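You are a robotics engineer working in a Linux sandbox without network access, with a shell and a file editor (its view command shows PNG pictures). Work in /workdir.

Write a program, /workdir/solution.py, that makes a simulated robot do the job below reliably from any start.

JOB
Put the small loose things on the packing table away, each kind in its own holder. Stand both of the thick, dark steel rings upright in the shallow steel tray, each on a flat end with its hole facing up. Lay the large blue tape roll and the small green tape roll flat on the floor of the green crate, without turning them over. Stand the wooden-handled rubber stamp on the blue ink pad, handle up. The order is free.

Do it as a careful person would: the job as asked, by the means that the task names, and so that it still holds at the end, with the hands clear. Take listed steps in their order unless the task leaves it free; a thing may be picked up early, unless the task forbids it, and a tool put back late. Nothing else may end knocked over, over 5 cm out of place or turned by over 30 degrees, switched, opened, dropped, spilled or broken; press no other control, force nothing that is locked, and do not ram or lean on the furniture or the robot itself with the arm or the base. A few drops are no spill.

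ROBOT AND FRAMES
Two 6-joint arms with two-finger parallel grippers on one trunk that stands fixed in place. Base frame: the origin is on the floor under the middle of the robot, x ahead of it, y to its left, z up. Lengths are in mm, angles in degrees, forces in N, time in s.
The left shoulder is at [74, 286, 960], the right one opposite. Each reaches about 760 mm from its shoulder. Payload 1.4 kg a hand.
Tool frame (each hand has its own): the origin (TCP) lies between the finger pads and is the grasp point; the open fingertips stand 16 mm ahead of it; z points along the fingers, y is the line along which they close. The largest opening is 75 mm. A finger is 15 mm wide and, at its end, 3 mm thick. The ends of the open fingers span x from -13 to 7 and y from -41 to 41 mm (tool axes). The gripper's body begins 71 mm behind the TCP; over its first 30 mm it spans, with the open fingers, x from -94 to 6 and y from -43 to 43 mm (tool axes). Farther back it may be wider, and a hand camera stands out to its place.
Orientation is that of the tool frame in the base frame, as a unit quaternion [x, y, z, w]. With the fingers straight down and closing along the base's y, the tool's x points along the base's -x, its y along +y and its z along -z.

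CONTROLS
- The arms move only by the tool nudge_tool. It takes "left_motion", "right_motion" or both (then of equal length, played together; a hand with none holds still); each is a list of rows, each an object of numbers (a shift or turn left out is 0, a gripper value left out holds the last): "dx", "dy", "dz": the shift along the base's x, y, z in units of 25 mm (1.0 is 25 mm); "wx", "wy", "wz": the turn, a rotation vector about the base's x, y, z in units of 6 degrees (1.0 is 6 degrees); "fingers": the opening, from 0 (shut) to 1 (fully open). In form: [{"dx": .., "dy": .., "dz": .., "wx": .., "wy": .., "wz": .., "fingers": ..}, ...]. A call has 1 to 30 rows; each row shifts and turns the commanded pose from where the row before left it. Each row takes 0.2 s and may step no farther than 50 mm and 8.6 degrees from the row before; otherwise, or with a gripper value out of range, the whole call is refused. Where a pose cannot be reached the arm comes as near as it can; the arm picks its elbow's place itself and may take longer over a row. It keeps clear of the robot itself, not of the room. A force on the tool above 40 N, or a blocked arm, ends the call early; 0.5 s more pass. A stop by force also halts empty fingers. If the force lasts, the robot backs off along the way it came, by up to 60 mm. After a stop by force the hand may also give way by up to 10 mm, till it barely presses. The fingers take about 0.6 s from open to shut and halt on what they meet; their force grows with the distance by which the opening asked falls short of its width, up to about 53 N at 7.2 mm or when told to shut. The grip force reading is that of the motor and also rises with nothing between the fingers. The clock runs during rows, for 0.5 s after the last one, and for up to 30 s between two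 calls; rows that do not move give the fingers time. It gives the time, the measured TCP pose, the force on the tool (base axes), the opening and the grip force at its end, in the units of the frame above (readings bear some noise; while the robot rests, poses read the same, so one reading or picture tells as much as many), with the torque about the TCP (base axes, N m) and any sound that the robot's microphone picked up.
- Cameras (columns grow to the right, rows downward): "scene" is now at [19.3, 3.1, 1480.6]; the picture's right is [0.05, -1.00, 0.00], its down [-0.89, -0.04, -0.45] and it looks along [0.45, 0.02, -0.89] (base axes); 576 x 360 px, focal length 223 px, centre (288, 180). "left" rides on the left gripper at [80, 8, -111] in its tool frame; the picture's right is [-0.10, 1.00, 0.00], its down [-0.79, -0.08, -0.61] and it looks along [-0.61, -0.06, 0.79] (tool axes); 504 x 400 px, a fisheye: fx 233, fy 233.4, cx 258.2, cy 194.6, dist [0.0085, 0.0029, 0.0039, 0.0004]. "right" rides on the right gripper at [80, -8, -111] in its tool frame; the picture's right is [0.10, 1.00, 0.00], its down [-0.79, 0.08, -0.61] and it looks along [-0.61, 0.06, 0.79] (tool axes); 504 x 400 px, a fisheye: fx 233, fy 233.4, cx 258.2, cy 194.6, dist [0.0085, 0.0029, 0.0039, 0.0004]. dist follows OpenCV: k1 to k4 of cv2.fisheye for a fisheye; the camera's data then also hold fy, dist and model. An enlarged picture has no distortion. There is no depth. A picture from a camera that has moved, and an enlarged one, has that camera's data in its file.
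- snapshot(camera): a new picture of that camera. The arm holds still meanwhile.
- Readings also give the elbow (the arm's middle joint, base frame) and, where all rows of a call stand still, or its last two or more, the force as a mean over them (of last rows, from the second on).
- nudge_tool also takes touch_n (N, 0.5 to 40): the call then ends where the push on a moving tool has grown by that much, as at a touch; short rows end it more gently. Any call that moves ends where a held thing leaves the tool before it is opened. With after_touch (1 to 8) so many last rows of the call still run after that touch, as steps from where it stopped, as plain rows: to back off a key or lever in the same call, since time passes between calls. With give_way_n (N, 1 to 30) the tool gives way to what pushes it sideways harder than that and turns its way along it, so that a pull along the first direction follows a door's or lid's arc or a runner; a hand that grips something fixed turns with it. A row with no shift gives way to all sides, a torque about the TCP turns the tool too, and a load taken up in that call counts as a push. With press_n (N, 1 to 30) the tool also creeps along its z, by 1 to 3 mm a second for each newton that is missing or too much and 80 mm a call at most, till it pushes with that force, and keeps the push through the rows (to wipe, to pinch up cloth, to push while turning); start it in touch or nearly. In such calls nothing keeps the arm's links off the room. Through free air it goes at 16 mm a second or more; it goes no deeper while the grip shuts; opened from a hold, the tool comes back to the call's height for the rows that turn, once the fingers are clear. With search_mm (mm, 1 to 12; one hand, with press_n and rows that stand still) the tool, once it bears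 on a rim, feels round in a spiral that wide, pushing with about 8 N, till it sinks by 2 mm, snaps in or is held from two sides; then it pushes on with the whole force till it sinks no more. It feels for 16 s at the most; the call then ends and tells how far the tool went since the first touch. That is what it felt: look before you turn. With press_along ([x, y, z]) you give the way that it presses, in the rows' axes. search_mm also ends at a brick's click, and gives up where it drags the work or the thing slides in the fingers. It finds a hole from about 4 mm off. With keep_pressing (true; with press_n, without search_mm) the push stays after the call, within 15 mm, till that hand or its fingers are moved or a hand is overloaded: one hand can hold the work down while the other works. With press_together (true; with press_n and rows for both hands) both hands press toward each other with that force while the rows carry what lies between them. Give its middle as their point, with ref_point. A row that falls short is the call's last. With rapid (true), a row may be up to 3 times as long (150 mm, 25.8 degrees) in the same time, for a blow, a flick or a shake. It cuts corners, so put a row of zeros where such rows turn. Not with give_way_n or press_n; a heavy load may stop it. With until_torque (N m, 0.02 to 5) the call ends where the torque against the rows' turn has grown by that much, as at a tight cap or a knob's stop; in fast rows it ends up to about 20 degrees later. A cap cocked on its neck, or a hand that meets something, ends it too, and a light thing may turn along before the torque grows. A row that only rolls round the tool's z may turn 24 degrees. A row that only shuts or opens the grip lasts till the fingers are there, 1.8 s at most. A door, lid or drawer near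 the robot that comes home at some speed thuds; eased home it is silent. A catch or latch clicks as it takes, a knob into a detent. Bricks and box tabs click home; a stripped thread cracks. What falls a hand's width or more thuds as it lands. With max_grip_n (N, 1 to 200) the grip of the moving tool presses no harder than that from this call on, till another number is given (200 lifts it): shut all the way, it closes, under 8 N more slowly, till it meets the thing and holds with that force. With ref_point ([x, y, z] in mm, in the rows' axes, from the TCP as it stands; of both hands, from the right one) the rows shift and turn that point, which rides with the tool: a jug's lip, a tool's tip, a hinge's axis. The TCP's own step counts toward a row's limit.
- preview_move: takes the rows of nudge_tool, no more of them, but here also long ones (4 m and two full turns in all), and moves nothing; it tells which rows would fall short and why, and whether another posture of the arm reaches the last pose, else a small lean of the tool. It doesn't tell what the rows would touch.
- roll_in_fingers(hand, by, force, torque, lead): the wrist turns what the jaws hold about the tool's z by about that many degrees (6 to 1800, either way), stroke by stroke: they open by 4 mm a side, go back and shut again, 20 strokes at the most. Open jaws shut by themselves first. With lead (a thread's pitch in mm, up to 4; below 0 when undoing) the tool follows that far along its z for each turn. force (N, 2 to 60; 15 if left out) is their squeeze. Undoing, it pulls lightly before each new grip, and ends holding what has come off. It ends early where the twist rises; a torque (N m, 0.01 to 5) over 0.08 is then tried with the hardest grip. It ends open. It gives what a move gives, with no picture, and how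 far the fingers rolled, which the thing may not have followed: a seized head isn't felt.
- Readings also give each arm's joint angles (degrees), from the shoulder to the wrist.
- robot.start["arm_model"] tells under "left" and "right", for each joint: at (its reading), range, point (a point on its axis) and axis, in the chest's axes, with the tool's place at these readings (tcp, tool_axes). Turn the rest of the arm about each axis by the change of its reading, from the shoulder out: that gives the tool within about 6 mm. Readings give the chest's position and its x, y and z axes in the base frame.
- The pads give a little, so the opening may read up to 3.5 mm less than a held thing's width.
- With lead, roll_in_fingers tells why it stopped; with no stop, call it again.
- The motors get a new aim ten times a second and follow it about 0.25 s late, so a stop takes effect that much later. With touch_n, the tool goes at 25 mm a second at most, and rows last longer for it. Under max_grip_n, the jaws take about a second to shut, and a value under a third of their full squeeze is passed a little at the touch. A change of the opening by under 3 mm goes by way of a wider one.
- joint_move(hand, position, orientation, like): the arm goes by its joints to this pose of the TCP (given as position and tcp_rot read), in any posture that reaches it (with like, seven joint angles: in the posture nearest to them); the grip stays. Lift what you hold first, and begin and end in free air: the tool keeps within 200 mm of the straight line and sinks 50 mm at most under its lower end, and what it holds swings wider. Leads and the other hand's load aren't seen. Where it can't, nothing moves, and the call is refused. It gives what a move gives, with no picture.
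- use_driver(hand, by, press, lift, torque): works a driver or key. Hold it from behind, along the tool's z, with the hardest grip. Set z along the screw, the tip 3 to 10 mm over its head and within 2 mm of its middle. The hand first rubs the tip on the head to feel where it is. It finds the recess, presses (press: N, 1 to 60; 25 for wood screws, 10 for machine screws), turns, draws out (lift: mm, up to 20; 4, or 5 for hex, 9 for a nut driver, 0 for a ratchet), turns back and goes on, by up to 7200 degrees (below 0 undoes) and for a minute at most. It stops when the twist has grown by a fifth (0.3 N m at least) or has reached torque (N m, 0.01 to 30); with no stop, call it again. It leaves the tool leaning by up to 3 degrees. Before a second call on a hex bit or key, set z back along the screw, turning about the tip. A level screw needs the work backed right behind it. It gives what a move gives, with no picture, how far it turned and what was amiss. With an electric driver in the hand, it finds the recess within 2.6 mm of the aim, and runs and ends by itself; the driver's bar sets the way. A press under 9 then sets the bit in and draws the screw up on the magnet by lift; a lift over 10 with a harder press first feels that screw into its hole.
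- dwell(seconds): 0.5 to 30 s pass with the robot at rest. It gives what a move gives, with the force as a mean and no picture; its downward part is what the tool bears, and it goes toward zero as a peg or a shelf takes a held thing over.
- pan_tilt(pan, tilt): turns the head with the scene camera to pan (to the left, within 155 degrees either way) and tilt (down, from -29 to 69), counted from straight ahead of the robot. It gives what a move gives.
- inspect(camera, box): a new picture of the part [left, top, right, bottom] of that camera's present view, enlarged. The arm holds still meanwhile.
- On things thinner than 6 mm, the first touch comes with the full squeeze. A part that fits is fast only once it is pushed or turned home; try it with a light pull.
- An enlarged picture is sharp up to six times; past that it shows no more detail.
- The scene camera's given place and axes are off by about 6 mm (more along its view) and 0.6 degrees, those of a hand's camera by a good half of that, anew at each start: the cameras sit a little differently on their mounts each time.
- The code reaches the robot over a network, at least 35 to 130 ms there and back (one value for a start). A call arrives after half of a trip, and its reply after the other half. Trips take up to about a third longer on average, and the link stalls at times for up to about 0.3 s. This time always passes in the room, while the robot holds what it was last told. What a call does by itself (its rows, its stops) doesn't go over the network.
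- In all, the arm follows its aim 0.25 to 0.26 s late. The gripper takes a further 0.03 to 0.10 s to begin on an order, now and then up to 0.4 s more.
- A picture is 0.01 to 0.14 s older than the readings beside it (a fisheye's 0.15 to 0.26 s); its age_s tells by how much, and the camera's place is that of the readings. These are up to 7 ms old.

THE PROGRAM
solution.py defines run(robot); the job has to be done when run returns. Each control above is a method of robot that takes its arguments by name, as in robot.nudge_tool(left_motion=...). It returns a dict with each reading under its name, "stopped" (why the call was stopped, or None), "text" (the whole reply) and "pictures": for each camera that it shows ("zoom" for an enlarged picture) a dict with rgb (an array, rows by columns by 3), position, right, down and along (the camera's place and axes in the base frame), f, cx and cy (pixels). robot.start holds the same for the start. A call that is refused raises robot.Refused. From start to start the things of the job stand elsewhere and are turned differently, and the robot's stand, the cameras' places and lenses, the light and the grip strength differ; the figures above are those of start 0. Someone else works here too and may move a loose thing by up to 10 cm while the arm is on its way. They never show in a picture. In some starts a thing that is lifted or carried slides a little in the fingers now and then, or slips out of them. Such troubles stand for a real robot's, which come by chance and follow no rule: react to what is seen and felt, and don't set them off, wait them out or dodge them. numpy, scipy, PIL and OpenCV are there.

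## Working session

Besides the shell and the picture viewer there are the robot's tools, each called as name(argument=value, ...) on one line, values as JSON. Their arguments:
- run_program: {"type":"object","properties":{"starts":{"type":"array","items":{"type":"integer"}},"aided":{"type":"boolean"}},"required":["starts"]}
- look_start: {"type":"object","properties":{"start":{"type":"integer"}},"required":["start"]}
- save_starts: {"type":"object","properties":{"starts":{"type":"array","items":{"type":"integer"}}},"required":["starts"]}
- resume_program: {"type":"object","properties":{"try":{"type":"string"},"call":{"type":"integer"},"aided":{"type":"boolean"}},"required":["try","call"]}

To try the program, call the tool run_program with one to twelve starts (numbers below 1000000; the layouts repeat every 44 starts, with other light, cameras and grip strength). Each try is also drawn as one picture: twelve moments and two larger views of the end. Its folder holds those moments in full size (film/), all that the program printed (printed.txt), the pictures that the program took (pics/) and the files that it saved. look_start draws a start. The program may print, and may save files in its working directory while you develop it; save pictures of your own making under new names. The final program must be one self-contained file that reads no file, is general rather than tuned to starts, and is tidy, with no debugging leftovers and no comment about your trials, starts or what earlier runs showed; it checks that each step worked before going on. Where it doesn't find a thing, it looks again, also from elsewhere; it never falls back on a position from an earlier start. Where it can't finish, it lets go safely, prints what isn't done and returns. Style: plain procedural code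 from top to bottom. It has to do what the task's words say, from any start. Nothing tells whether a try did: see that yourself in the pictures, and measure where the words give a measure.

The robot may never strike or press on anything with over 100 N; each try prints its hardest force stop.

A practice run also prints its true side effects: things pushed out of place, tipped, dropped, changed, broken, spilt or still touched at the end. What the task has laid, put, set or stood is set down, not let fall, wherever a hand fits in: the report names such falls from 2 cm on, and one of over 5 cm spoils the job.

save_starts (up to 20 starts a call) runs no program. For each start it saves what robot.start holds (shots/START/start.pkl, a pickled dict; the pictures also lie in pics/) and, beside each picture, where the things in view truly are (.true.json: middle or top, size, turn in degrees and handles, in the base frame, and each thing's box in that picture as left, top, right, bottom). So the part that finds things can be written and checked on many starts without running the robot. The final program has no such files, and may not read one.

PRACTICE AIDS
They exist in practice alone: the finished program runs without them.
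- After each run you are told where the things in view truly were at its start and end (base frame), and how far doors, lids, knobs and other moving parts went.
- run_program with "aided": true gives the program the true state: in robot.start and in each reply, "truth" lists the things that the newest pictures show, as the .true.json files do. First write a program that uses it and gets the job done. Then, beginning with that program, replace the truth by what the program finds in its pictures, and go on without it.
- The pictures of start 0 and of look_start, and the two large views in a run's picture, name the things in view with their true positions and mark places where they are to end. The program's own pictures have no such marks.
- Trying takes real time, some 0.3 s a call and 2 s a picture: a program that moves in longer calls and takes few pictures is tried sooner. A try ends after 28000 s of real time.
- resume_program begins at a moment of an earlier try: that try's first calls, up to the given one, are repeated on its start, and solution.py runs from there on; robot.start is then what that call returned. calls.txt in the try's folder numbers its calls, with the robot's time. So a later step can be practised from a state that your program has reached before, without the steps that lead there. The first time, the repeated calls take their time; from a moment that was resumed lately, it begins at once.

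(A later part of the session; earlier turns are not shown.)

```bash
cd /workdir && sed -n 1,420p solution.py
```

```text
"""Put the steel rings, the tape rolls and the rubber stamp away.

The head camera maps the table. Each hand picture is then matched to that map, which
corrects both the map and a running estimate of the arm's own errors. Grips and
set-downs are chosen by trying many hand poses against the reach and the obstacles.
Lengths are in mm, angles in degrees, and poses are 4 x 4 matrices.
"""
import cv2
import numpy as np
from scipy.spatial.transform import Rotation

TABLE = 750.0

# Half length, half width, corner radius and height of each kind of thing.
SHAPES = {
    'bush': (24, 24, 24, 30),
    'blue': (56, 56, 56, 25),
    'green': (31, 31, 31, 19),
    'stamp': (31, 16, 3, 78),
    'pad': (55, 72, 2, 16),
    'tray': (100, 65, 7, 25),
    'crate': (150, 103, 16, 130),
}
NAMES = {'bush': 'steel ring', 'blue': 'blue tape roll', 'green': 'green tape roll',
         'stamp': 'rubber stamp', 'pad': 'ink pad', 'tray': 'steel tray', 'crate': 'crate'}
COUNTS = {'crate': 1, 'pad': 1, 'tray': 1, 'blue': 1, 'green': 1, 'stamp': 1, 'bush': 2}
TAPES = ('blue', 'green')
RINGS = ('bush',) + TAPES
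HOLDERS = {'stamp': 'pad', 'bush': 'tray', 'blue': 'crate', 'green': 'crate'}
WALLS = {'tray': 4, 'crate': 18}
KNOB_HEIGHT, KNOB_RADIUS = 61.5, 15.5
# Middle (along y), half length, half width and height of each holder's floor.
FLOORS = {'pad': (-36, 50, 31, 14), 'tray': (0, 95, 60, 3), 'crate': (0, 132, 84, 9)}


class Setback(Exception):
    """A step did not work out, and the job has to be planned again."""


# ---------------------------------------------------------------- geometry

def unit(vectors):
    return vectors / (np.linalg.norm(vectors, axis=-1, keepdims=True) + 1e-12)


def shift(x=0.0, y=0.0, z=0.0):
    place = np.stack(np.broadcast_arrays(x, y, z), -1)
    pose = np.tile(np.eye(4), place.shape[:-1] + (1, 1))
    pose[..., :3, 3] = place
    return pose


def spin(vectors):
    vectors = np.asarray(vectors, float)
    pose = np.tile(np.eye(4), vectors.shape[:-1] + (1, 1))
    turns = Rotation.from_rotvec(np.radians(vectors.reshape(-1, 3))).as_matrix()
    pose[..., :3, :3] = turns.reshape(vectors.shape + (3,))
    return pose


def turn(axis, angles):
    return spin(np.multiply.outer(angles, np.eye(3)['xyz'.index(axis)]))


def twist(change):
    """The pose for a shift and a rotation vector."""
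    return shift(*change[:3]) @ spin(change[3:])


def untwist(pose):
    return np.r_[pose[:3, 3], np.degrees(Rotation.from_matrix(pose[:3, :3]).as_rotvec())]


def between(first, second):
    """The second pose as seen from the first."""
    return np.linalg.inv(first) @ second


def apply(pose, points):
    return points @ pose[..., :3, :3].swapaxes(-1, -2) + pose[..., None, :3, 3]


def localise(pose, points):
    return (points - pose[:3, 3]) @ pose[:3, :3]


def distance(first, second):
    return np.linalg.norm(first[..., :3, 3] - second[..., :3, 3], axis=-1)


def heading(pose):
    return np.degrees(np.arctan2(pose[1, 0], pose[0, 0]))


def lean(pose):
    return np.degrees(np.arccos(np.clip(pose[2, 2], -1, 1)))


def grid(*axes):
    return np.stack(np.meshgrid(*axes, indexing='ij'), -1).reshape(-1, len(axes))


def circle(radius, z, count=48):
    angles = (np.arange(count) + 0.5) * 2 * np.pi / count
    return np.c_[radius * np.cos(angles), radius * np.sin(angles), np.full(count, z)]


def slab(half_length, half_width, radius, *heights):
    """Points round a rectangle with rounded corners, at each of the heights."""
    corners = np.vstack([circle(radius, z, 16) for z in heights])
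    return corners + np.sign(corners) * [half_length - radius, half_width - radius, 0]


def footprint_gap(kind, points):
    """Level distance of points, given in a thing's frame, from its outline."""
    half_length, half_width, radius, _ = SHAPES[kind]
    x = abs(points[..., 0]) - half_length + radius
    y = abs(points[..., 1]) - half_width + radius
    return np.hypot(np.maximum(x, 0), np.maximum(y, 0)) + np.minimum(np.maximum(x, y), 0) - radius


def surface_gap(thing, points):
    """Distance of points from a thing; tray and crate count as walls only."""
    points = localise(thing['pose'], points)
    side = footprint_gap(thing['kind'], points)
    if thing['kind'] in WALLS:
        side = np.maximum(side, -side - WALLS[thing['kind']])
    above = points[..., 2] - SHAPES[thing['kind']][3]
    return (np.hypot(np.maximum(side, 0), np.maximum(above, 0))
            + np.minimum(np.maximum(side, above), 0))


def floor_gap(holder, points):
    """How far points lie inside the edge of a holder's floor."""
    middle, half_length, half_width, _ = FLOORS[holder['kind']]
    points = localise(holder['pose'], points)
    return np.minimum(half_length - abs(points[..., 0]), half_width - abs(points[..., 1] - middle))


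def rest_pose(kind, pose, things):
    """The pose made level, on the table or on the floor of the holder beneath it."""
    height = TABLE
    for holder in things:
        if kind in HOLDERS and holder['kind'] in FLOORS and floor_gap(holder, pose[:3, 3]) > 0:
            height = TABLE + FLOORS[holder['kind']][3]
    return shift(pose[0, 3], pose[1, 3], height) @ turn('z', heading(pose))


def lay_on_map(thing, things):
    """Bring a thing to its rest pose, unless it has fallen and leans or lies on something."""
    rest = rest_pose(thing['kind'], thing['pose'], things)
    if not thing['fallen'] or (lean(thing['pose']) < 7 and distance(thing['pose'], rest) < 8):
        thing.update(pose=rest, fallen=False)


# ---------------------------------------------------------------- what things look like

BLUE, GREEN, LIME, WOOD, LIGHT = range(5)
CHANNELS = np.array([[-1.0, -1.0, 2.0], [-3.3, 3.3, 0.0], [1.0, 2.5, -3.5],
                     [2.8, 0.0, -2.8], [1.5, 1.5, 1.5]], np.float32)
COLOURS = {'blue': BLUE, 'pad': BLUE, 'green': GREEN, 'crate': GREEN, 'stamp': WOOD}
GOOD_MATCH = 0.45


def pierces(eye, points, half_length, half_width, bottom, top):
    """Whether the sight lines from the eye to the points pass through a box."""
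    rays = np.where(abs(points - eye) < 1e-6, 1e-6, points - eye)
    low = ([-half_length, -half_width, bottom] - eye) / rays
    high = ([half_length, half_width, top] - eye) / rays
    enter, leave = np.minimum(low, high).max(-1), np.maximum(low, high).min(-1)
    return (enter < leave) & (leave > 0) & (enter < 1)


def crosses(eye, points, half_length, half_width, z):
    """Whether the sight lines through the points cross a level rectangle."""
    descent = np.minimum(points[:, 2:] - eye[2], -1e-6)
    hits = eye + (points - eye) * (z - eye[2]) / descent
    return (abs(hits[:, :2]) < [half_length, half_width]).all(1)


def grazes(eye, points, z, radius):
    """Whether the sight lines through the points pass a ball on the thing's axis."""
    return np.linalg.norm(np.cross(unit(points - eye), [0, 0, z] - eye), axis=-1) < radius


def view_axes(eye, point):
    ahead = unit(point - eye)
    across = unit(np.cross([0.6, 0.8, 0.01], ahead))
    return np.array([across, np.cross(ahead, across), ahead])


def outline(points, eye, count, channel, sign, keep=None):
    """Edge points, their directions and their channel, round a convex body seen from eye.

    The sign tells whether the channel is higher (1) or lower (-1) inside the outline.
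    """
    seen = (points - eye) @ view_axes(eye, points.mean(0)).T
    flat = (1000 * seen[:, :2] / np.maximum(seen[:, 2:], 1)).astype(np.float32)
    hull = cv2.convexHull(flat, returnPoints=False)[:, 0]
    loop = points[np.r_[hull, hull[0]]]
    length = np.r_[0, np.cumsum(np.linalg.norm(np.diff(loop, axis=0), axis=1))]
    stops = np.add.outer([0, -0.3, 0.3], (np.arange(count) + 0.5) / count * length[-1])
    here, behind, ahead = np.stack([np.interp(stops, length, axis) for axis in loop.T], -1)
    kept = np.ones(count, bool) if keep is None else keep(here)
    return here[kept], sign * unit(ahead - behind)[kept], np.full(kept.sum(), channel)


def bush_edges(eye):
    top = circle(24, 30)
    return [outline(circle(13.7, 30), eye, 32, LIGHT, -1),
            outline(top, eye, 24, LIGHT, 1,
                    lambda p: ((eye - p) * p)[:, :2].sum(1) > 2.4 * eye[2]),
            outline(np.vstack([top, circle(24, 0)]), eye, 24, LIGHT, -1,
                    lambda p: p[:, 2] < 27)]


def blue_edges(eye):
    return [outline(np.vstack([circle(56, 0), circle(56, 25)]), eye, 48, BLUE, 1),
            outline(circle(41.4, 25), eye, 40, BLUE, -1)]


def green_edges(eye):
    return [outline(np.vstack([circle(31, 0), circle(31, 19)]), eye, 40, LIME, 1),
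            outline(circle(20.7, 19), eye, 32, GREEN, -1)]


def stamp_edges(eye):
    knob = np.array([0, 0, KNOB_HEIGHT])
    sine = min(KNOB_RADIUS / np.linalg.norm(knob - eye), 0.9)
    ball = knob + KNOB_RADIUS * circle(np.sqrt(1 - sine ** 2), -sine) @ view_axes(eye, knob)
    block = np.vstack([slab(30.6, 14.5, 3, 6.1, 16.3), slab(28.6, 12.5, 3, 18.3)])

    def free_of_neck(points):
        return ~np.any([grazes(eye, points, z, 10) for z in (25, 33, 42)], 0)

    def free_of_handle(points):
        return free_of_neck(points) & ~grazes(eye, points, knob[2], 19)

    return [outline(ball, eye, 32, WOOD, 1,
                    lambda p: free_of_neck(p) & ~pierces(eye, 3 * p - 2 * eye, 33, 18, 0, 23)),
            outline(block, eye, 48, WOOD, 1, lambda p: free_of_handle(p) & (p[:, 2] > 7)),
            outline(block, eye, 48, LIGHT, 1, lambda p: free_of_handle(p) & (p[:, 2] <= 7))]


def pad_edges(eye):
    felt = np.array([0, FLOORS['pad'][0], 0])
    return [outline(slab(50.5, 31.4, 1, 13.6) + felt, eye, 56, BLUE, 1,
                    lambda p: crosses(eye - felt, p - felt, 53.5, 34.5, 16)),
            outline(slab(55, 72, 2, 0, 8), eye, 32, LIGHT, -1, lambda p: p[:, 1] > 5)]


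def tray_edges(eye):
    return [outline(slab(99, 64, 7, 0, 25), eye, 72, LIGHT, -1),
            outline(slab(96, 62, 5, 5), eye, 60, LIGHT, 1,
                    lambda p: crosses(eye, p, 97, 62, 25)),
            outline(slab(99, 64, 6, 23), eye, 60, LIGHT, 1,
                    lambda p: crosses(eye, p, 92, 57, 3))]


def crate_edges(eye):
    outside = eye[2] > 160 or footprint_gap('crate', eye) > 30
    return [outline(slab(150, 102.7, 16, 116.5, 128.4), eye, 110, GREEN, 1,
                    lambda p: outside & ~pierces(eye, 5 * p - 4 * eye, 147, 100, 0, 110)),
            outline(slab(142.5, 95.2, 14, 1.8, 8), eye, 110, GREEN, 1,
                    lambda p: outside & ~pierces(eye, 5 * p - 4 * eye, 152, 105, 20, 132)),
            outline(slab(133.7, 84.5, 8, 128.3), eye, 70, LIGHT, -1,
                    lambda p: (eye[2] > 170) & crosses(eye, p, 133, 85, 113))]


def finger_edges(eye):
    """The outline of the wide open fingers, in the tool frame."""
    inner = np.array([[-8, 37.5, 12], [-18, 37.5, 0], [-25.5, 37.5, -12], [-33, 37.5, -24]])
    outer = np.array([[7, 56.7, -40], [7, 49.9, -24], [7, 44.4, -10], [7, 42.3, 2], [7, 40.3, 13]])
    parts = []
    for side in (1, -1):
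        for line in (inner, outer):
            stops = np.linspace(0, len(line) - 1, 16)
            points = np.stack([np.interp(stops, range(len(line)), axis) for axis in line.T], -1)
            points[:, 1] *= side
            parts.append((points, side * unit(np.gradient(points, axis=0)), np.full(16, LIGHT)))
    return parts


EDGES = {'bush': bush_edges, 'blue': blue_edges, 'green': green_edges, 'stamp': stamp_edges,
         'pad': pad_edges, 'tray': tray_edges, 'crate': crate_edges, 'fingers': finger_edges}


def edges_of(kind, pose, eye):
    parts = EDGES[kind](localise(pose, eye))
    points, directions, channels = (np.concatenate(part) for part in zip(*parts))
    return apply(pose, points), directions @ pose[:3, :3].T, channels


def hides(thing, eye, points):
    eye, points = localise(thing['pose'], eye), localise(thing['pose'], points)
    half_length, half_width, radius, height = SHAPES[thing['kind']]
    if thing['kind'] in RINGS:
        return np.any([pierces(eye, points, a * radius, b * radius, 0, height)
                       for a, b in ((1, 0.45), (0.8, 0.8), (0.45, 1))], 0)
    if thing['kind'] == 'stamp':
        return (pierces(eye, points, half_length, half_width, 0, 19)
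                | pierces(eye, points, 15, 15, 0, height))
    wall = WALLS.get(thing['kind'], 0)
    within = (footprint_gap(thing['kind'], points) < -wall) | (points[:, 2] > height)
    through = crosses(eye, points, half_length - wall, half_width - wall, min(height, eye[2]))
    return pierces(eye, points, half_length, half_width, 0, height) & ~(within & through)


# ---------------------------------------------------------------- measuring in pictures

def make_view(picture, pose):
    rgb = cv2.GaussianBlur(picture['rgb'].astype(np.float32), (0, 0), 0.7)
    brightness = cv2.GaussianBlur(rgb.mean(2), (0, 0), 14) + 10
    return {'maps': np.ascontiguousarray((rgb @ CHANNELS.T).transpose(2, 0, 1) / brightness),
            'blind': np.zeros(brightness.shape, np.uint8),
            'pose': pose,
            'focal': np.array([picture['f'], picture.get('fy', picture['f'])]),
            'centre': np.array([picture['cx'], picture['cy']]) - 0.5,
            'fisheye': picture.get('dist')}


def pixels(view, points):
    """Where points, given in the camera's frame, appear in the picture."""
    if view['fisheye'] is None:
        scale = 1 / np.maximum(points[..., 2], 1e-3)
    else:
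        radius = np.hypot(points[..., 0], points[..., 1]) + 1e-9
        angle = np.arctan2(radius, points[..., 2])
        scale = angle * np.polyval(np.r_[view['fisheye'][::-1], 1], angle ** 2) / radius
    return view['centre'] + view['focal'] * points[..., :2] * scale[..., None]


def project(view, points):
    return pixels(view, localise(view['pose'], points))


def edge_normals(view, points, directions):
    spots = project(view, points)
    along = unit(project(view, points + directions) - spots)
    return spots, np.c_[-along[:, 1], along[:, 0]]


def sample(maps, channels, spots):
    _, height, width = maps.shape
    x = np.clip(spots[..., 0], 0, width - 1).astype(np.float32)
    y = (np.clip(spots[..., 1], 0, height - 1) + channels * height).astype(np.float32)
    return cv2.remap(maps.reshape(-1, width), x, y, cv2.INTER_LINEAR)


def in_sight(view, spots):
    height, width = view['blind'].shape
    x = np.clip(spots[..., 0], 0, width - 1).astype(int)
    y = np.clip(spots[..., 1], 0, height - 1).astype(int)
    return (x > 2) & (x < width - 3) & (y > 2) & (y < height - 3) & (view['blind'][y, x] == 0)


def contrast(view, channels, spots, normals, width):
    """How well the picture shows edges within width pixels of the spots."""
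    step = (sample(view['maps'], channels, spots + width * normals)
            - sample(view['maps'], channels, spots - width * normals))
    return np.clip(step, -0.5, 1) * in_sight(view, spots)


def visible_edges(view, things, others):
    """The edges that should show, the index of the thing of each, and each thing's share."""
    eye = view['pose'][:3, 3]
    parts, shares = [(np.zeros((0, 3)), np.zeros((0, 3)), np.zeros(0, int), np.zeros(0, int))], []
    for index, thing in enumerate(things):
        points, directions, channels = edges_of(thing['kind'], thing['pose'], eye)
        shows = in_sight(view, project(view, points))
        for other in things + others:
            if other is not thing and shows.any():
                shows &= ~hides(other, eye, points)
        owners = np.full(shows.sum(), index)
        parts.append((points[shows], directions[shows], channels[shows], owners))
        shares.append(shows.sum() / max(len(shows), 1))
    return [np.concatenate(part) for part in zip(*parts)] + [shares]


def nearest_edges(view, channels, spots, normals, reach):
    """Offset along the normal and strength of the best edge within reach of each spot."""
    steps = np.arange(-reach - 1.5, reach + 1.6, 0.5)
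    lines = spots[:, None] + steps[:, None] * normals[:, None]
    profile = sample(view['maps'], channels[:, None], lines)
    slope, steps = profile[:, 4:] - profile[:, :-4], steps[2:-2]
    best = np.clip((slope * (1 - 0.3 * (steps / reach) ** 2)).argmax(1), 1, len(steps) - 2)
    before, peak, after = (slope[np.arange(len(best)), best + k] for k in (-1, 0, 1))
    fraction = (before - after) / np.minimum(2 * (before - 2 * peak + after), -1e-6)
    return steps[best] + 0.5 * np.clip(fraction, -1, 1), peak


def spread(*deviations):
    return np.diag(np.square(np.array(deviations, float)))


FIXED = spread(*[0.001] * 6)
STANDING = spread(3, 3, 0.3, 0.1, 0.1, 2)
FALLEN = spread(4, 4, 4, 5, 5, 1)
ROUGHLY_PLACED = spread(10, 10, 0.3, 0.1, 0.1, 8)
ANYWHERE = spread(80, 80, 0.3, 0.1, 0.1, 8)
ROUGHLY_FALLEN = spread(12, 12, 12, 15, 15, 1)


def map_doubts(things):
    return [FALLEN if thing['fallen'] else STANDING for thing in things]


def fit(view, camera_doubt, things, doubts, others=(), start=None):
    """Move the camera and the things, within their covariances, onto the picture's edges.

    Gives the camera's change and what doubt remains of it, and copies of the things with
    their new poses, the share of their edges in sight and the share of those that match.
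    """
    camera, poses = view['pose'], [thing['pose'] for thing in things]
    view, things = dict(view), [dict(thing) for thing in things]
    prior = np.zeros((6 + 6 * len(things),) * 2)
    for index, doubt in enumerate([camera_doubt] + doubts):
        prior[6 * index:6 * index + 6, 6 * index:6 * index + 6] = np.linalg.inv(doubt)
    state = np.zeros(len(prior)) if start is None else np.r_[start, np.zeros(6 * len(things))]
    information, matches, owners = prior, np.zeros(0), np.zeros(0)
```

```bash
cd /workdir && sed -n 420,830p solution.py
```

```text
    information, matches, owners = prior, np.zeros(0), np.zeros(0)
    for reach in (10, 8, 6, 4, 3, 2, 2):
        view['pose'] = camera @ twist(state[:6])
        points, directions, channels, owners, shares = visible_edges(view, things, list(others))
        if not len(points):
            matches = np.zeros(0)
            break
        spots, normals = edge_normals(view, points, directions)
        errors, strengths = nearest_edges(view, channels, spots, normals, reach)
        slopes = np.stack([((project(view, points + axis) - spots) * normals).sum(1)
                           for axis in np.eye(3)], -1)
        jacobian = np.zeros((len(points), len(prior)))
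        for index, pose in enumerate([view['pose']] + [thing['pose'] for thing in things]):
            sign = (owners == index - 1) if index else -np.ones(len(points))
            local = sign[:, None] * slopes @ pose[:3, :3]
            levers = np.radians(np.cross(localise(pose, points), local))
            jacobian[:, 6 * index:6 * index + 6] = np.c_[local, levers]
        step = np.zeros(len(prior))
        for _ in range(4):
            misfit = (errors - jacobian @ step) / (0.4 * reach)
            weights = np.clip(strengths / 0.6, 0, 1) ** 2 / (1 + misfit ** 2) ** 2 / 3
            information = jacobian.T @ (weights[:, None] * jacobian) + prior
            step = np.linalg.solve(information, jacobian.T @ (weights * errors) - prior @ state)
        state += step
        for thing, pose, change in zip(things, poses, state[6:].reshape(-1, 6)):
            thing['pose'] = pose @ twist(change)
        matches = (strengths > 0.25) & (abs(errors) < 1.2)
    for index, thing in enumerate(things):
        thing['share'] = shares[index]
        thing['match'] = matches[owners == index].sum() / max((owners == index).sum(), 12)
    return state[:6], np.linalg.inv(information)[:6, :6], things


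def rough_aim(view, things, others, span):
    """The turn of the camera, within span degrees, that best lines the things up."""
    points, directions, channels, _, _ = visible_edges(view, things, list(others))
    if len(points) < 20:
        return np.zeros(6)
    points, directions, channels = points[::2], directions[::2], channels[::2]
    steps = np.arange(-np.ceil(span), span + 1)
    turns = grid(steps, steps, 2 * np.arange(-(span // 2), span // 2 + 1))
    spots = pixels(view, localise(view['pose'], points) @ spin(turns)[:, :3, :3])
    scores = contrast(view, channels, spots, edge_normals(view, points, directions)[1], 3)
    return np.r_[0, 0, 0, turns[scores.mean(1).argmax()]]


def agreement(things):
    return sum(thing['share'] * thing['match'] for thing in things)


def fit_to_map(view, doubt, things, others):
    """Fit the camera to the map; where its place is in doubt, from several first guesses."""
    span = np.clip(3 * np.sqrt(np.diag(doubt)[3:].max()), 2, 9)
    steps = (0, -20, 20) if np.trace(doubt[:3, :3]) > 12 ** 2 else (0,)
    best = None
    for offset in grid(steps, steps, [0]) @ view['pose'][:3, :3]:
        aim = rough_aim(dict(view, pose=view['pose'] @ shift(*offset)), things, others, span)
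        result = fit(view, doubt, things, map_doubts(things), others, aim + np.r_[offset, 0, 0, 0])
        if best is None or agreement(result[2]) > agreement(best[2]) + 0.1:
            best = result
    return best


def candidates(view, kind, middle, span):
    """Likely poses of a thing within span of a point, the best first."""
    eye = view['pose'][:3, 3]
    step = {'crate': 8, 'tray': 6}.get(kind, 4)
    turns = {'crate': range(0, 180, 5), 'tray': range(0, 180, 5), 'pad': range(0, 360, 10),
             'stamp': range(0, 180, 15)}.get(kind, [0])
    block = np.clip(0.2 * (eye[2] - middle[2]), 40, 120)
    inner = np.arange(-block / 2, block / 2, step)
    shifts = grid(inner, inner, [0])
    blocks = [np.arange(-(reach // block + 1), reach // block + 2) * block for reach in span]
    usual = np.median(view['maps'][:, ::4, ::4], (1, 2))
    found = []
    for centre in middle + grid(*blocks, [0]):
        spots = project(view, centre + shifts + [0, 0, 14])
        shows = in_sight(view, spots)
        if kind in COLOURS:
            channel = COLOURS[kind]
            shows &= sample(view['maps'], channel, spots[None])[0] > usual[channel] + 0.7
        if not shows.any():
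            continue
        width = max(1.5, 0.8 * step * view['focal'][0] / np.linalg.norm(centre - eye))
        for pose in shift(*centre) @ turn('z', turns):
            points, directions, channels = edges_of(kind, pose, eye)
            if len(points) < 20:
                continue
            some = np.linspace(0, len(points) - 1, 40).astype(int)
            normals = edge_normals(view, points[some], directions[some])[1]
            spots = project(view, points[some] + shifts[:, None])
            scores = contrast(view, channels[some], spots, normals, width).mean(1)
            for _ in range(2):
                best = scores.argmax()
                found.append((scores[best], shift(*shifts[best]) @ pose))
                scores[np.linalg.norm(shifts - shifts[best], axis=1) < 30] = -1
    distinct = []
    for _, pose in sorted(found, key=lambda entry: -entry[0])[:200]:
        if all(distance(pose, other) > 15 for other in distinct):
            distinct.append(pose)
    return distinct[:6]


def can_lie(thing, others):
    """Whether a thing lies in none of the others and, if it has fallen, rests against one."""
    middle = (thing['pose'] @ shift(z=12))[:3, 3]
    if thing['fallen']:
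        gap = min((surface_gap(other, middle) for other in others), default=np.inf)
        return -6 < gap < SHAPES[thing['kind']][0] + 12
    return all(surface_gap(other, middle) > 8 for other in others if other['kind'] != 'pad')


def best_fit(view, guesses, doubt, others, least_match):
    """The possible guess that fits the picture best, and its score."""
    best, best_score = None, 0
    for thing in guesses:
        for _ in range(2):
            thing, = fit(view, FIXED, [thing], [doubt], others)[2]
        score = thing['match'] * np.sqrt(thing['share'])
        if (thing['share'] > 0.3 and thing['match'] > least_match and score > best_score
                and can_lie(thing, others)):
            best, best_score = thing, score
    return best, best_score


def detect(view, kind, middle, span, others):
    """Search the picture for a thing that is none of the others; None if it isn't there.

    A tape roll that doesn't fit well lying flat may have fallen onto something.
    """
    guesses = [{'kind': kind, 'pose': rest_pose(kind, pose, others), 'fallen': False}
               for pose in candidates(view, kind, middle, span)]
    best, score = best_fit(view, guesses, ROUGHLY_PLACED, others,
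                           0.65 if kind in TAPES else GOOD_MATCH)
    if kind in TAPES and (best is None or best['match'] < 0.85):
        tilts = spin([[0, 0, 0], [30, 0, 0], [-30, 0, 0], [0, 30, 0], [0, -30, 0]])
        guesses = [{'kind': kind, 'pose': pose @ tilt, 'fallen': True} for height in (20, 70, 130)
                   for pose in candidates(view, kind, middle + [0, 0, height], span)[:3]
                   for tilt in tilts]
        fallen, fallen_score = best_fit(view, guesses, ROUGHLY_FALLEN, others, 0.78)
        if fallen_score > score + 0.1:
            best = fallen
            lay_on_map(best, others)
    return best

# ---------------------------------------------------------------- the arms

LOWER = np.array([-148, -88, 14, -88, 2, -118])
UPPER = np.array([173, 118, 155, 88, 178, 118])
FRICTION = np.array([0.2, 0.55, 0.35, 0.4, 0.35, 0.3])
UPPER_ARM, FOREARM, ELBOW_KINK = 264, np.hypot(245, 60), np.arctan2(60, 245)
FINGERS_DOWN = np.diag([-1.0, 1, -1, 1])
WIDE_OPEN = 75
MOTOR_BALLS = np.array([[-40, 0, 0, 30], [-72, 0, 0, 33]], float)


def new_arm(name, side):
    """An arm's errors are six joint offsets, a shift of its base and its camera's seat."""
    mount = shift(80.4, 7.9 * side, -110.5)
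    mount[:3, :3] = Rotation.from_matrix(np.transpose(
        [[-0.0975 * side, 0.995, 0], [-0.787, -0.077 * side, -0.612],
         [-0.609, -0.06 * side, 0.791]])).as_matrix()
    return {'name': name, 'side': side, 'base': np.array([60, 300 * side, 960]), 'mount': mount,
            'errors': np.zeros(15), 'doubt': spread(*[2.5] * 6, 8, 8, 6, 3, 3, 3, 0.3, 0.3, 0.3),
            'sag': np.zeros(6), 'held': None, 'hold': None, 'shut': False, 'parked': False}


def forward(arm, joints):
    side, q = arm['side'], np.moveaxis(joints, -1, 0)
    return (shift(*arm['base']) @ turn('z', -side * q[0]) @ shift(20) @ turn('y', q[1])
            @ shift(z=UPPER_ARM) @ turn('y', q[2] - 90) @ shift(245, 0, 60) @ turn('y', q[3] - 90)
            @ shift(z=-74) @ turn('x', side * (q[4] - 90)) @ turn('z', side * q[5])
            @ shift(-44, 0, -166.3) @ FINGERS_DOWN)


def hand_pose(arm, joints=None, errors=None):
    """Where the hand truly is, at the present joint readings or at others."""
    joints = arm['joints'] if joints is None else joints
    errors = arm['errors'] if errors is None else errors
    return shift(*errors[6:9]) @ forward(arm, joints + errors[:6])


def camera_seat(arm, errors):
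    return arm['mount'] @ twist(errors[9:])


def solve(arm, poses):
    """Joint readings that put the hand at the poses, with the spare reach and joint range."""
    side, axes = arm['side'], poses[..., :3, :3]
    wrist = poses[..., :3, 3] - axes @ [44, 0, 166.3] - arm['base'] - arm['errors'][6:9]
    swing = np.arctan2(wrist[..., 1], wrist[..., 0])
    cos, sin = np.cos(swing)[..., None], np.sin(swing)[..., None]
    x, y, z = np.moveaxis(axes * [-1, 1, -1], -2, 0)
    x, y = cos * x + sin * y, cos * y - sin * x
    pitch = np.arctan2(x[..., 2], z[..., 2])
    out = np.hypot(wrist[..., 0], wrist[..., 1]) + 74 * np.sin(pitch) - 20
    up = wrist[..., 2] + 74 * np.cos(pitch)
    length = np.hypot(out, up)
    bend = np.arccos(np.clip((length ** 2 - UPPER_ARM ** 2 - FOREARM ** 2)
                             / (2 * UPPER_ARM * FOREARM), -1, 1))
    shoulder = np.arctan2(out, up) - np.arctan2(FOREARM * np.sin(bend),
                                                UPPER_ARM + FOREARM * np.cos(bend))
    elbow = bend + ELBOW_KINK
    joints = np.degrees(np.stack(
        [-side * swing, shoulder, elbow, pitch - shoulder - elbow + np.pi,
         np.pi / 2 - side * np.arcsin(np.clip(y[..., 2], -1, 1)),
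         side * np.arctan2(y[..., 0], y[..., 1])], -1)) - arm['errors'][:6]
    return joints, UPPER_ARM + FOREARM - length, np.minimum(joints - LOWER, UPPER - joints).min(-1)


def take_readings(cell, reply):
    for arm in cell['arms']:
        arm['joints'] = np.delete(np.array(reply[arm['name'] + '_joint angles'], float), 2)
        arm['opening'] = reply[arm['name'] + '_opening']
        if arm['held'] is not None:
            arm['held']['pose'] = hand_pose(arm) @ arm['hold']


def renew_aim(cell, arm):
    """Command the arm to stay where it is, so that the aim kept here is the robot's own."""
    arm['aim'] = np.clip(arm['joints'] - arm['sag'], LOWER + [1, 1, 8, 1, 1, 1], UPPER - 1)
    pose = forward(arm, arm['aim'])
    try:
        take_readings(cell, cell['robot'].joint_move(
            hand=arm['name'], position=pose[:3, 3].tolist(),
            orientation=Rotation.from_matrix(pose[:3, :3]).as_quat().tolist(),
            like=np.insert(arm['aim'], 2, 0).tolist()))
    except cell['robot'].Refused:
        arm['aim'] = arm['joints']


def send(cell, arm, rows):
    """Play the rows; a stop, or the loss of what is held, is a setback."""
    for first in range(0, len(rows), 30):
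        reply = cell['robot'].nudge_tool(**{arm['name'] + '_motion': rows[first:first + 30]})
        take_readings(cell, reply)
        if reply['stopped']:
            arm['aim'] = arm['joints']
            raise Setback(reply['stopped'])
        if 'out of reach' in reply['text']:
            renew_aim(cell, arm)
            return


def follow(cell, arm, path, pace, free=True):
    """Move through the joint readings, aiming a little past each to overcome friction."""
    rows, previous, way = [], arm['joints'], np.zeros(6)
    arm['parked'] = False
    for joints in path:
        way = np.clip((joints - previous) / 0.15, -1, 1)
        aim = np.clip(joints + FRICTION * way - arm['sag'], LOWER + 0.3, UPPER - 0.3)
        fine = forward(arm, np.linspace(arm['aim'], aim, 9))
        steps = np.array([untwist(step) for step in between(fine[:-1], fine[1:])])
        count = int(8 * max(np.linalg.norm(steps[:, :3], axis=1).max() / pace,
                            np.linalg.norm(steps[:, 3:], axis=1).max() / (pace / 4.5))) + 1
        poses = forward(arm, np.linspace(arm['aim'], aim, count + 1))
        for before, after in zip(poses, poses[1:]):
            turned = untwist(after @ np.linalg.inv(before))[3:]
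            row = np.r_[(after - before)[:3, 3] / 25, turned / 6]
            rows.append(dict(zip(('dx', 'dy', 'dz', 'wx', 'wy', 'wz'), row.tolist())))
        previous, arm['aim'] = joints, aim
    send(cell, arm, rows + [{}] * 3)
    if distance(forward(arm, arm['joints']), forward(arm, previous)) > 55:
        raise Setback('the %s arm fell short of its goal' % arm['name'])
    if free:
        arm['sag'] = np.clip(arm['sag'] + 0.5 * abs(way) * (arm['joints'] - previous), -1.2, 2.5)


def settle(cell, arm, pose, tolerance):
    """Make small moves till the hand is within the tolerance of the pose."""
    for _ in range(4):
        error = untwist(between(hand_pose(arm), pose))
        if np.linalg.norm(error[:3]) < tolerance and np.linalg.norm(error[3:]) < 1.5:
            return
        follow(cell, arm, [solve(arm, pose)[0]], 12)
    if distance(hand_pose(arm), pose) > 20:
        raise Setback('the %s hand does not get to its place' % arm['name'])


def set_fingers(cell, arm, opening):
    arm['shut'] = opening == 0
    send(cell, arm, [{'fingers': float(np.clip(opening / WIDE_OPEN, 0, 1))}, {}, {}])


def finger_points(opening, side):
    """Corners of one finger, level by level from the tip."""
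    levels = ((14, -8, 3), (0, -18, 5), (-12, -26, 8), (-24, -34, 13), (-40, -50, 20),
              (-56, -94, 26), (-70, -94, 26))
    return np.array([[x, side * (opening / 2 + thickness), z] for z, back, thickness in levels
                     for x in np.linspace(back, 7, 2 + (z < -30) + 2 * (z < -50))])


def hand_balls(arm, opening):
    """The hand with its camera and wrist, as rows of x, y, z and radius in the tool frame."""
    balls = [[*point, 0] for side in (1, -1) for point in finger_points(opening, side)]
    balls += [[*point, 0] for point in grid([-94, -69, -44, -19, 6], [-43, 43], [-72, -92])]
    balls += [[-44, 0, z, 32] for z in range(-105, -240, -22)] + [[-85, 0, -105, 16]]
    balls += [[x, 0, -128, 7] for x in range(-10, 80, 12)] + [[90, 9 * arm['side'], -124, 17]]
    return np.array(balls, float)


def motor_pose(arm, poses, joints):
    """The frame of the wrist motor, which sticks out from the arm whatever the hand's roll."""
    return poses @ shift(-44, 0, -166.3) @ turn('z', arm['side'] * joints[..., 5])


def load_balls(arm):
    """The held thing, in the same form."""
    if arm['held'] is None:
        return np.zeros((0, 4))
    half_length, half_width, radius, height = SHAPES[arm['held']['kind']]
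    points = apply(arm['hold'], slab(half_length, half_width, radius, 0, min(height, 25)))
    return np.c_[points, np.zeros(len(points))]


# ---------------------------------------------------------------- looking

# The middle of the area that the head searches, and how far it reaches along x and y.
WHOLE_TABLE = np.array([560, 0, TABLE]), (300, 520)


def picture_pose(picture):
    pose = shift(*picture['position'])
    pose[:3, :3] = Rotation.from_matrix(
        np.transpose([picture['right'], picture['down'], picture['along']])).as_matrix()
    return pose


def mask_hand(view, arm):
    """Blind the view where the hand itself or the rim of the lens shows."""
    blind, seat = view['blind'], camera_seat(arm, arm['errors'])
    half = arm['opening'] / 2
    parts = [grid([9, -94], [-half - 27, half + 27], [-58, -200])]
    for side in (1, -1):
        outer = finger_points(arm['opening'], side)
        parts.append(np.vstack([outer, outer * [1, 0, 1] + [0, side * half, 2]]))
    for part in parts:
        pairs = np.linspace(part[:, None], part[None], 5).reshape(-1, 3)
        spots = pixels(view, localise(seat, pairs)).astype(np.int32)
        cv2.fillConvexPoly(blind, cv2.convexHull(spots), 1)
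    rows, columns = np.indices(blind.shape)
    from_centre = np.hypot(columns - view['centre'][0], rows - view['centre'][1])
    blind[from_centre > 1.08 * view['focal'][0]] = 1
    blind[int(0.85 * len(blind)):] = 1
    view['blind'] = cv2.dilate(blind, np.ones((9, 9), np.uint8))


def correct_errors(arm, camera_of, run_fit):
    """One Kalman step: carry the arm's doubt to its camera, fit, and carry the result back."""
    camera = camera_of(arm['errors'])
    slopes = np.transpose([untwist(between(camera, camera_of(arm['errors'] + 0.1 * change))) / 0.1
                           for change in np.eye(15)])
    expected = slopes @ arm['doubt'] @ slopes.T + spread(0.4, 0.4, 0.4, 0.1, 0.1, 0.1)
    change, remaining, things = run_fit(expected)
    gain = arm['doubt'] @ slopes.T @ np.linalg.inv(expected)
    return (arm['errors'] + gain @ change,
            arm['doubt'] - gain @ (expected - remaining) @ gain.T, things)


def find_camera_seat(cell, arm):
    """Raise the open fingers against the wall, and see from them how the camera sits."""
    follow(cell, arm, [np.array([0, -5, 85, 30, 90, 0])], 35)
    set_fingers(cell, arm, WIDE_OPEN)
    picture = cell['robot'].snapshot(camera=arm['name'])['pictures'][arm['name']]
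    view = make_view(picture, arm['mount'])
    fingers = [{'kind': 'fingers', 'pose': np.eye(4)}]
    start = rough_aim(view, fingers, [], 5)
    errors, doubt, fitted = correct_errors(
        arm, lambda errors: camera_seat(arm, errors),
        lambda expected: fit(view, expected, fingers, [FIXED], start=start))
    if fitted[0]['match'] > 0.6:
        arm['errors'], arm['doubt'] = errors, doubt


def others_than(cell, *things):
    return [other for other in cell['things'] if all(other is not thing for thing in things)]


def of_kind(cell, *kinds):
    return [thing for kind in kinds for thing in cell['things'] if thing['kind'] == kind]


def not_found(cell):
    return [kind for kind, count in COUNTS.items() for _ in range(count - len(of_kind(cell, kind)))]


def contents(cell, holder):
    return [thing for thing in of_kind(cell, *HOLDERS) if holder['kind'] in FLOORS
            and footprint_gap(holder['kind'], localise(holder['pose'], thing['pose'][:3, 3])) < 0
            and all(thing is not arm['held'] for arm in cell['arms'])]


def same_way_round(pose, other):
    """The pose of a crate or tray, turned by half a turn if that is nearer to the other."""
    return pose @ turn('z', 180 * round((heading(other) - heading(pose)) / 180))


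def move_with_contents(cell, holder, pose):
    move = same_way_round(pose, holder['pose']) @ np.linalg.inv(holder['pose'])
    for thing in contents(cell, holder):
        thing['pose'] = move @ thing['pose']
    holder['pose'] = pose


def is_missing(thing):
    """Whether a thing that should show well in the last picture did not."""
    return thing['share'] > 0.35 and thing['match'] < 0.25


def relocate(cell, view, thing, span):
    others = others_than(cell, thing)
```

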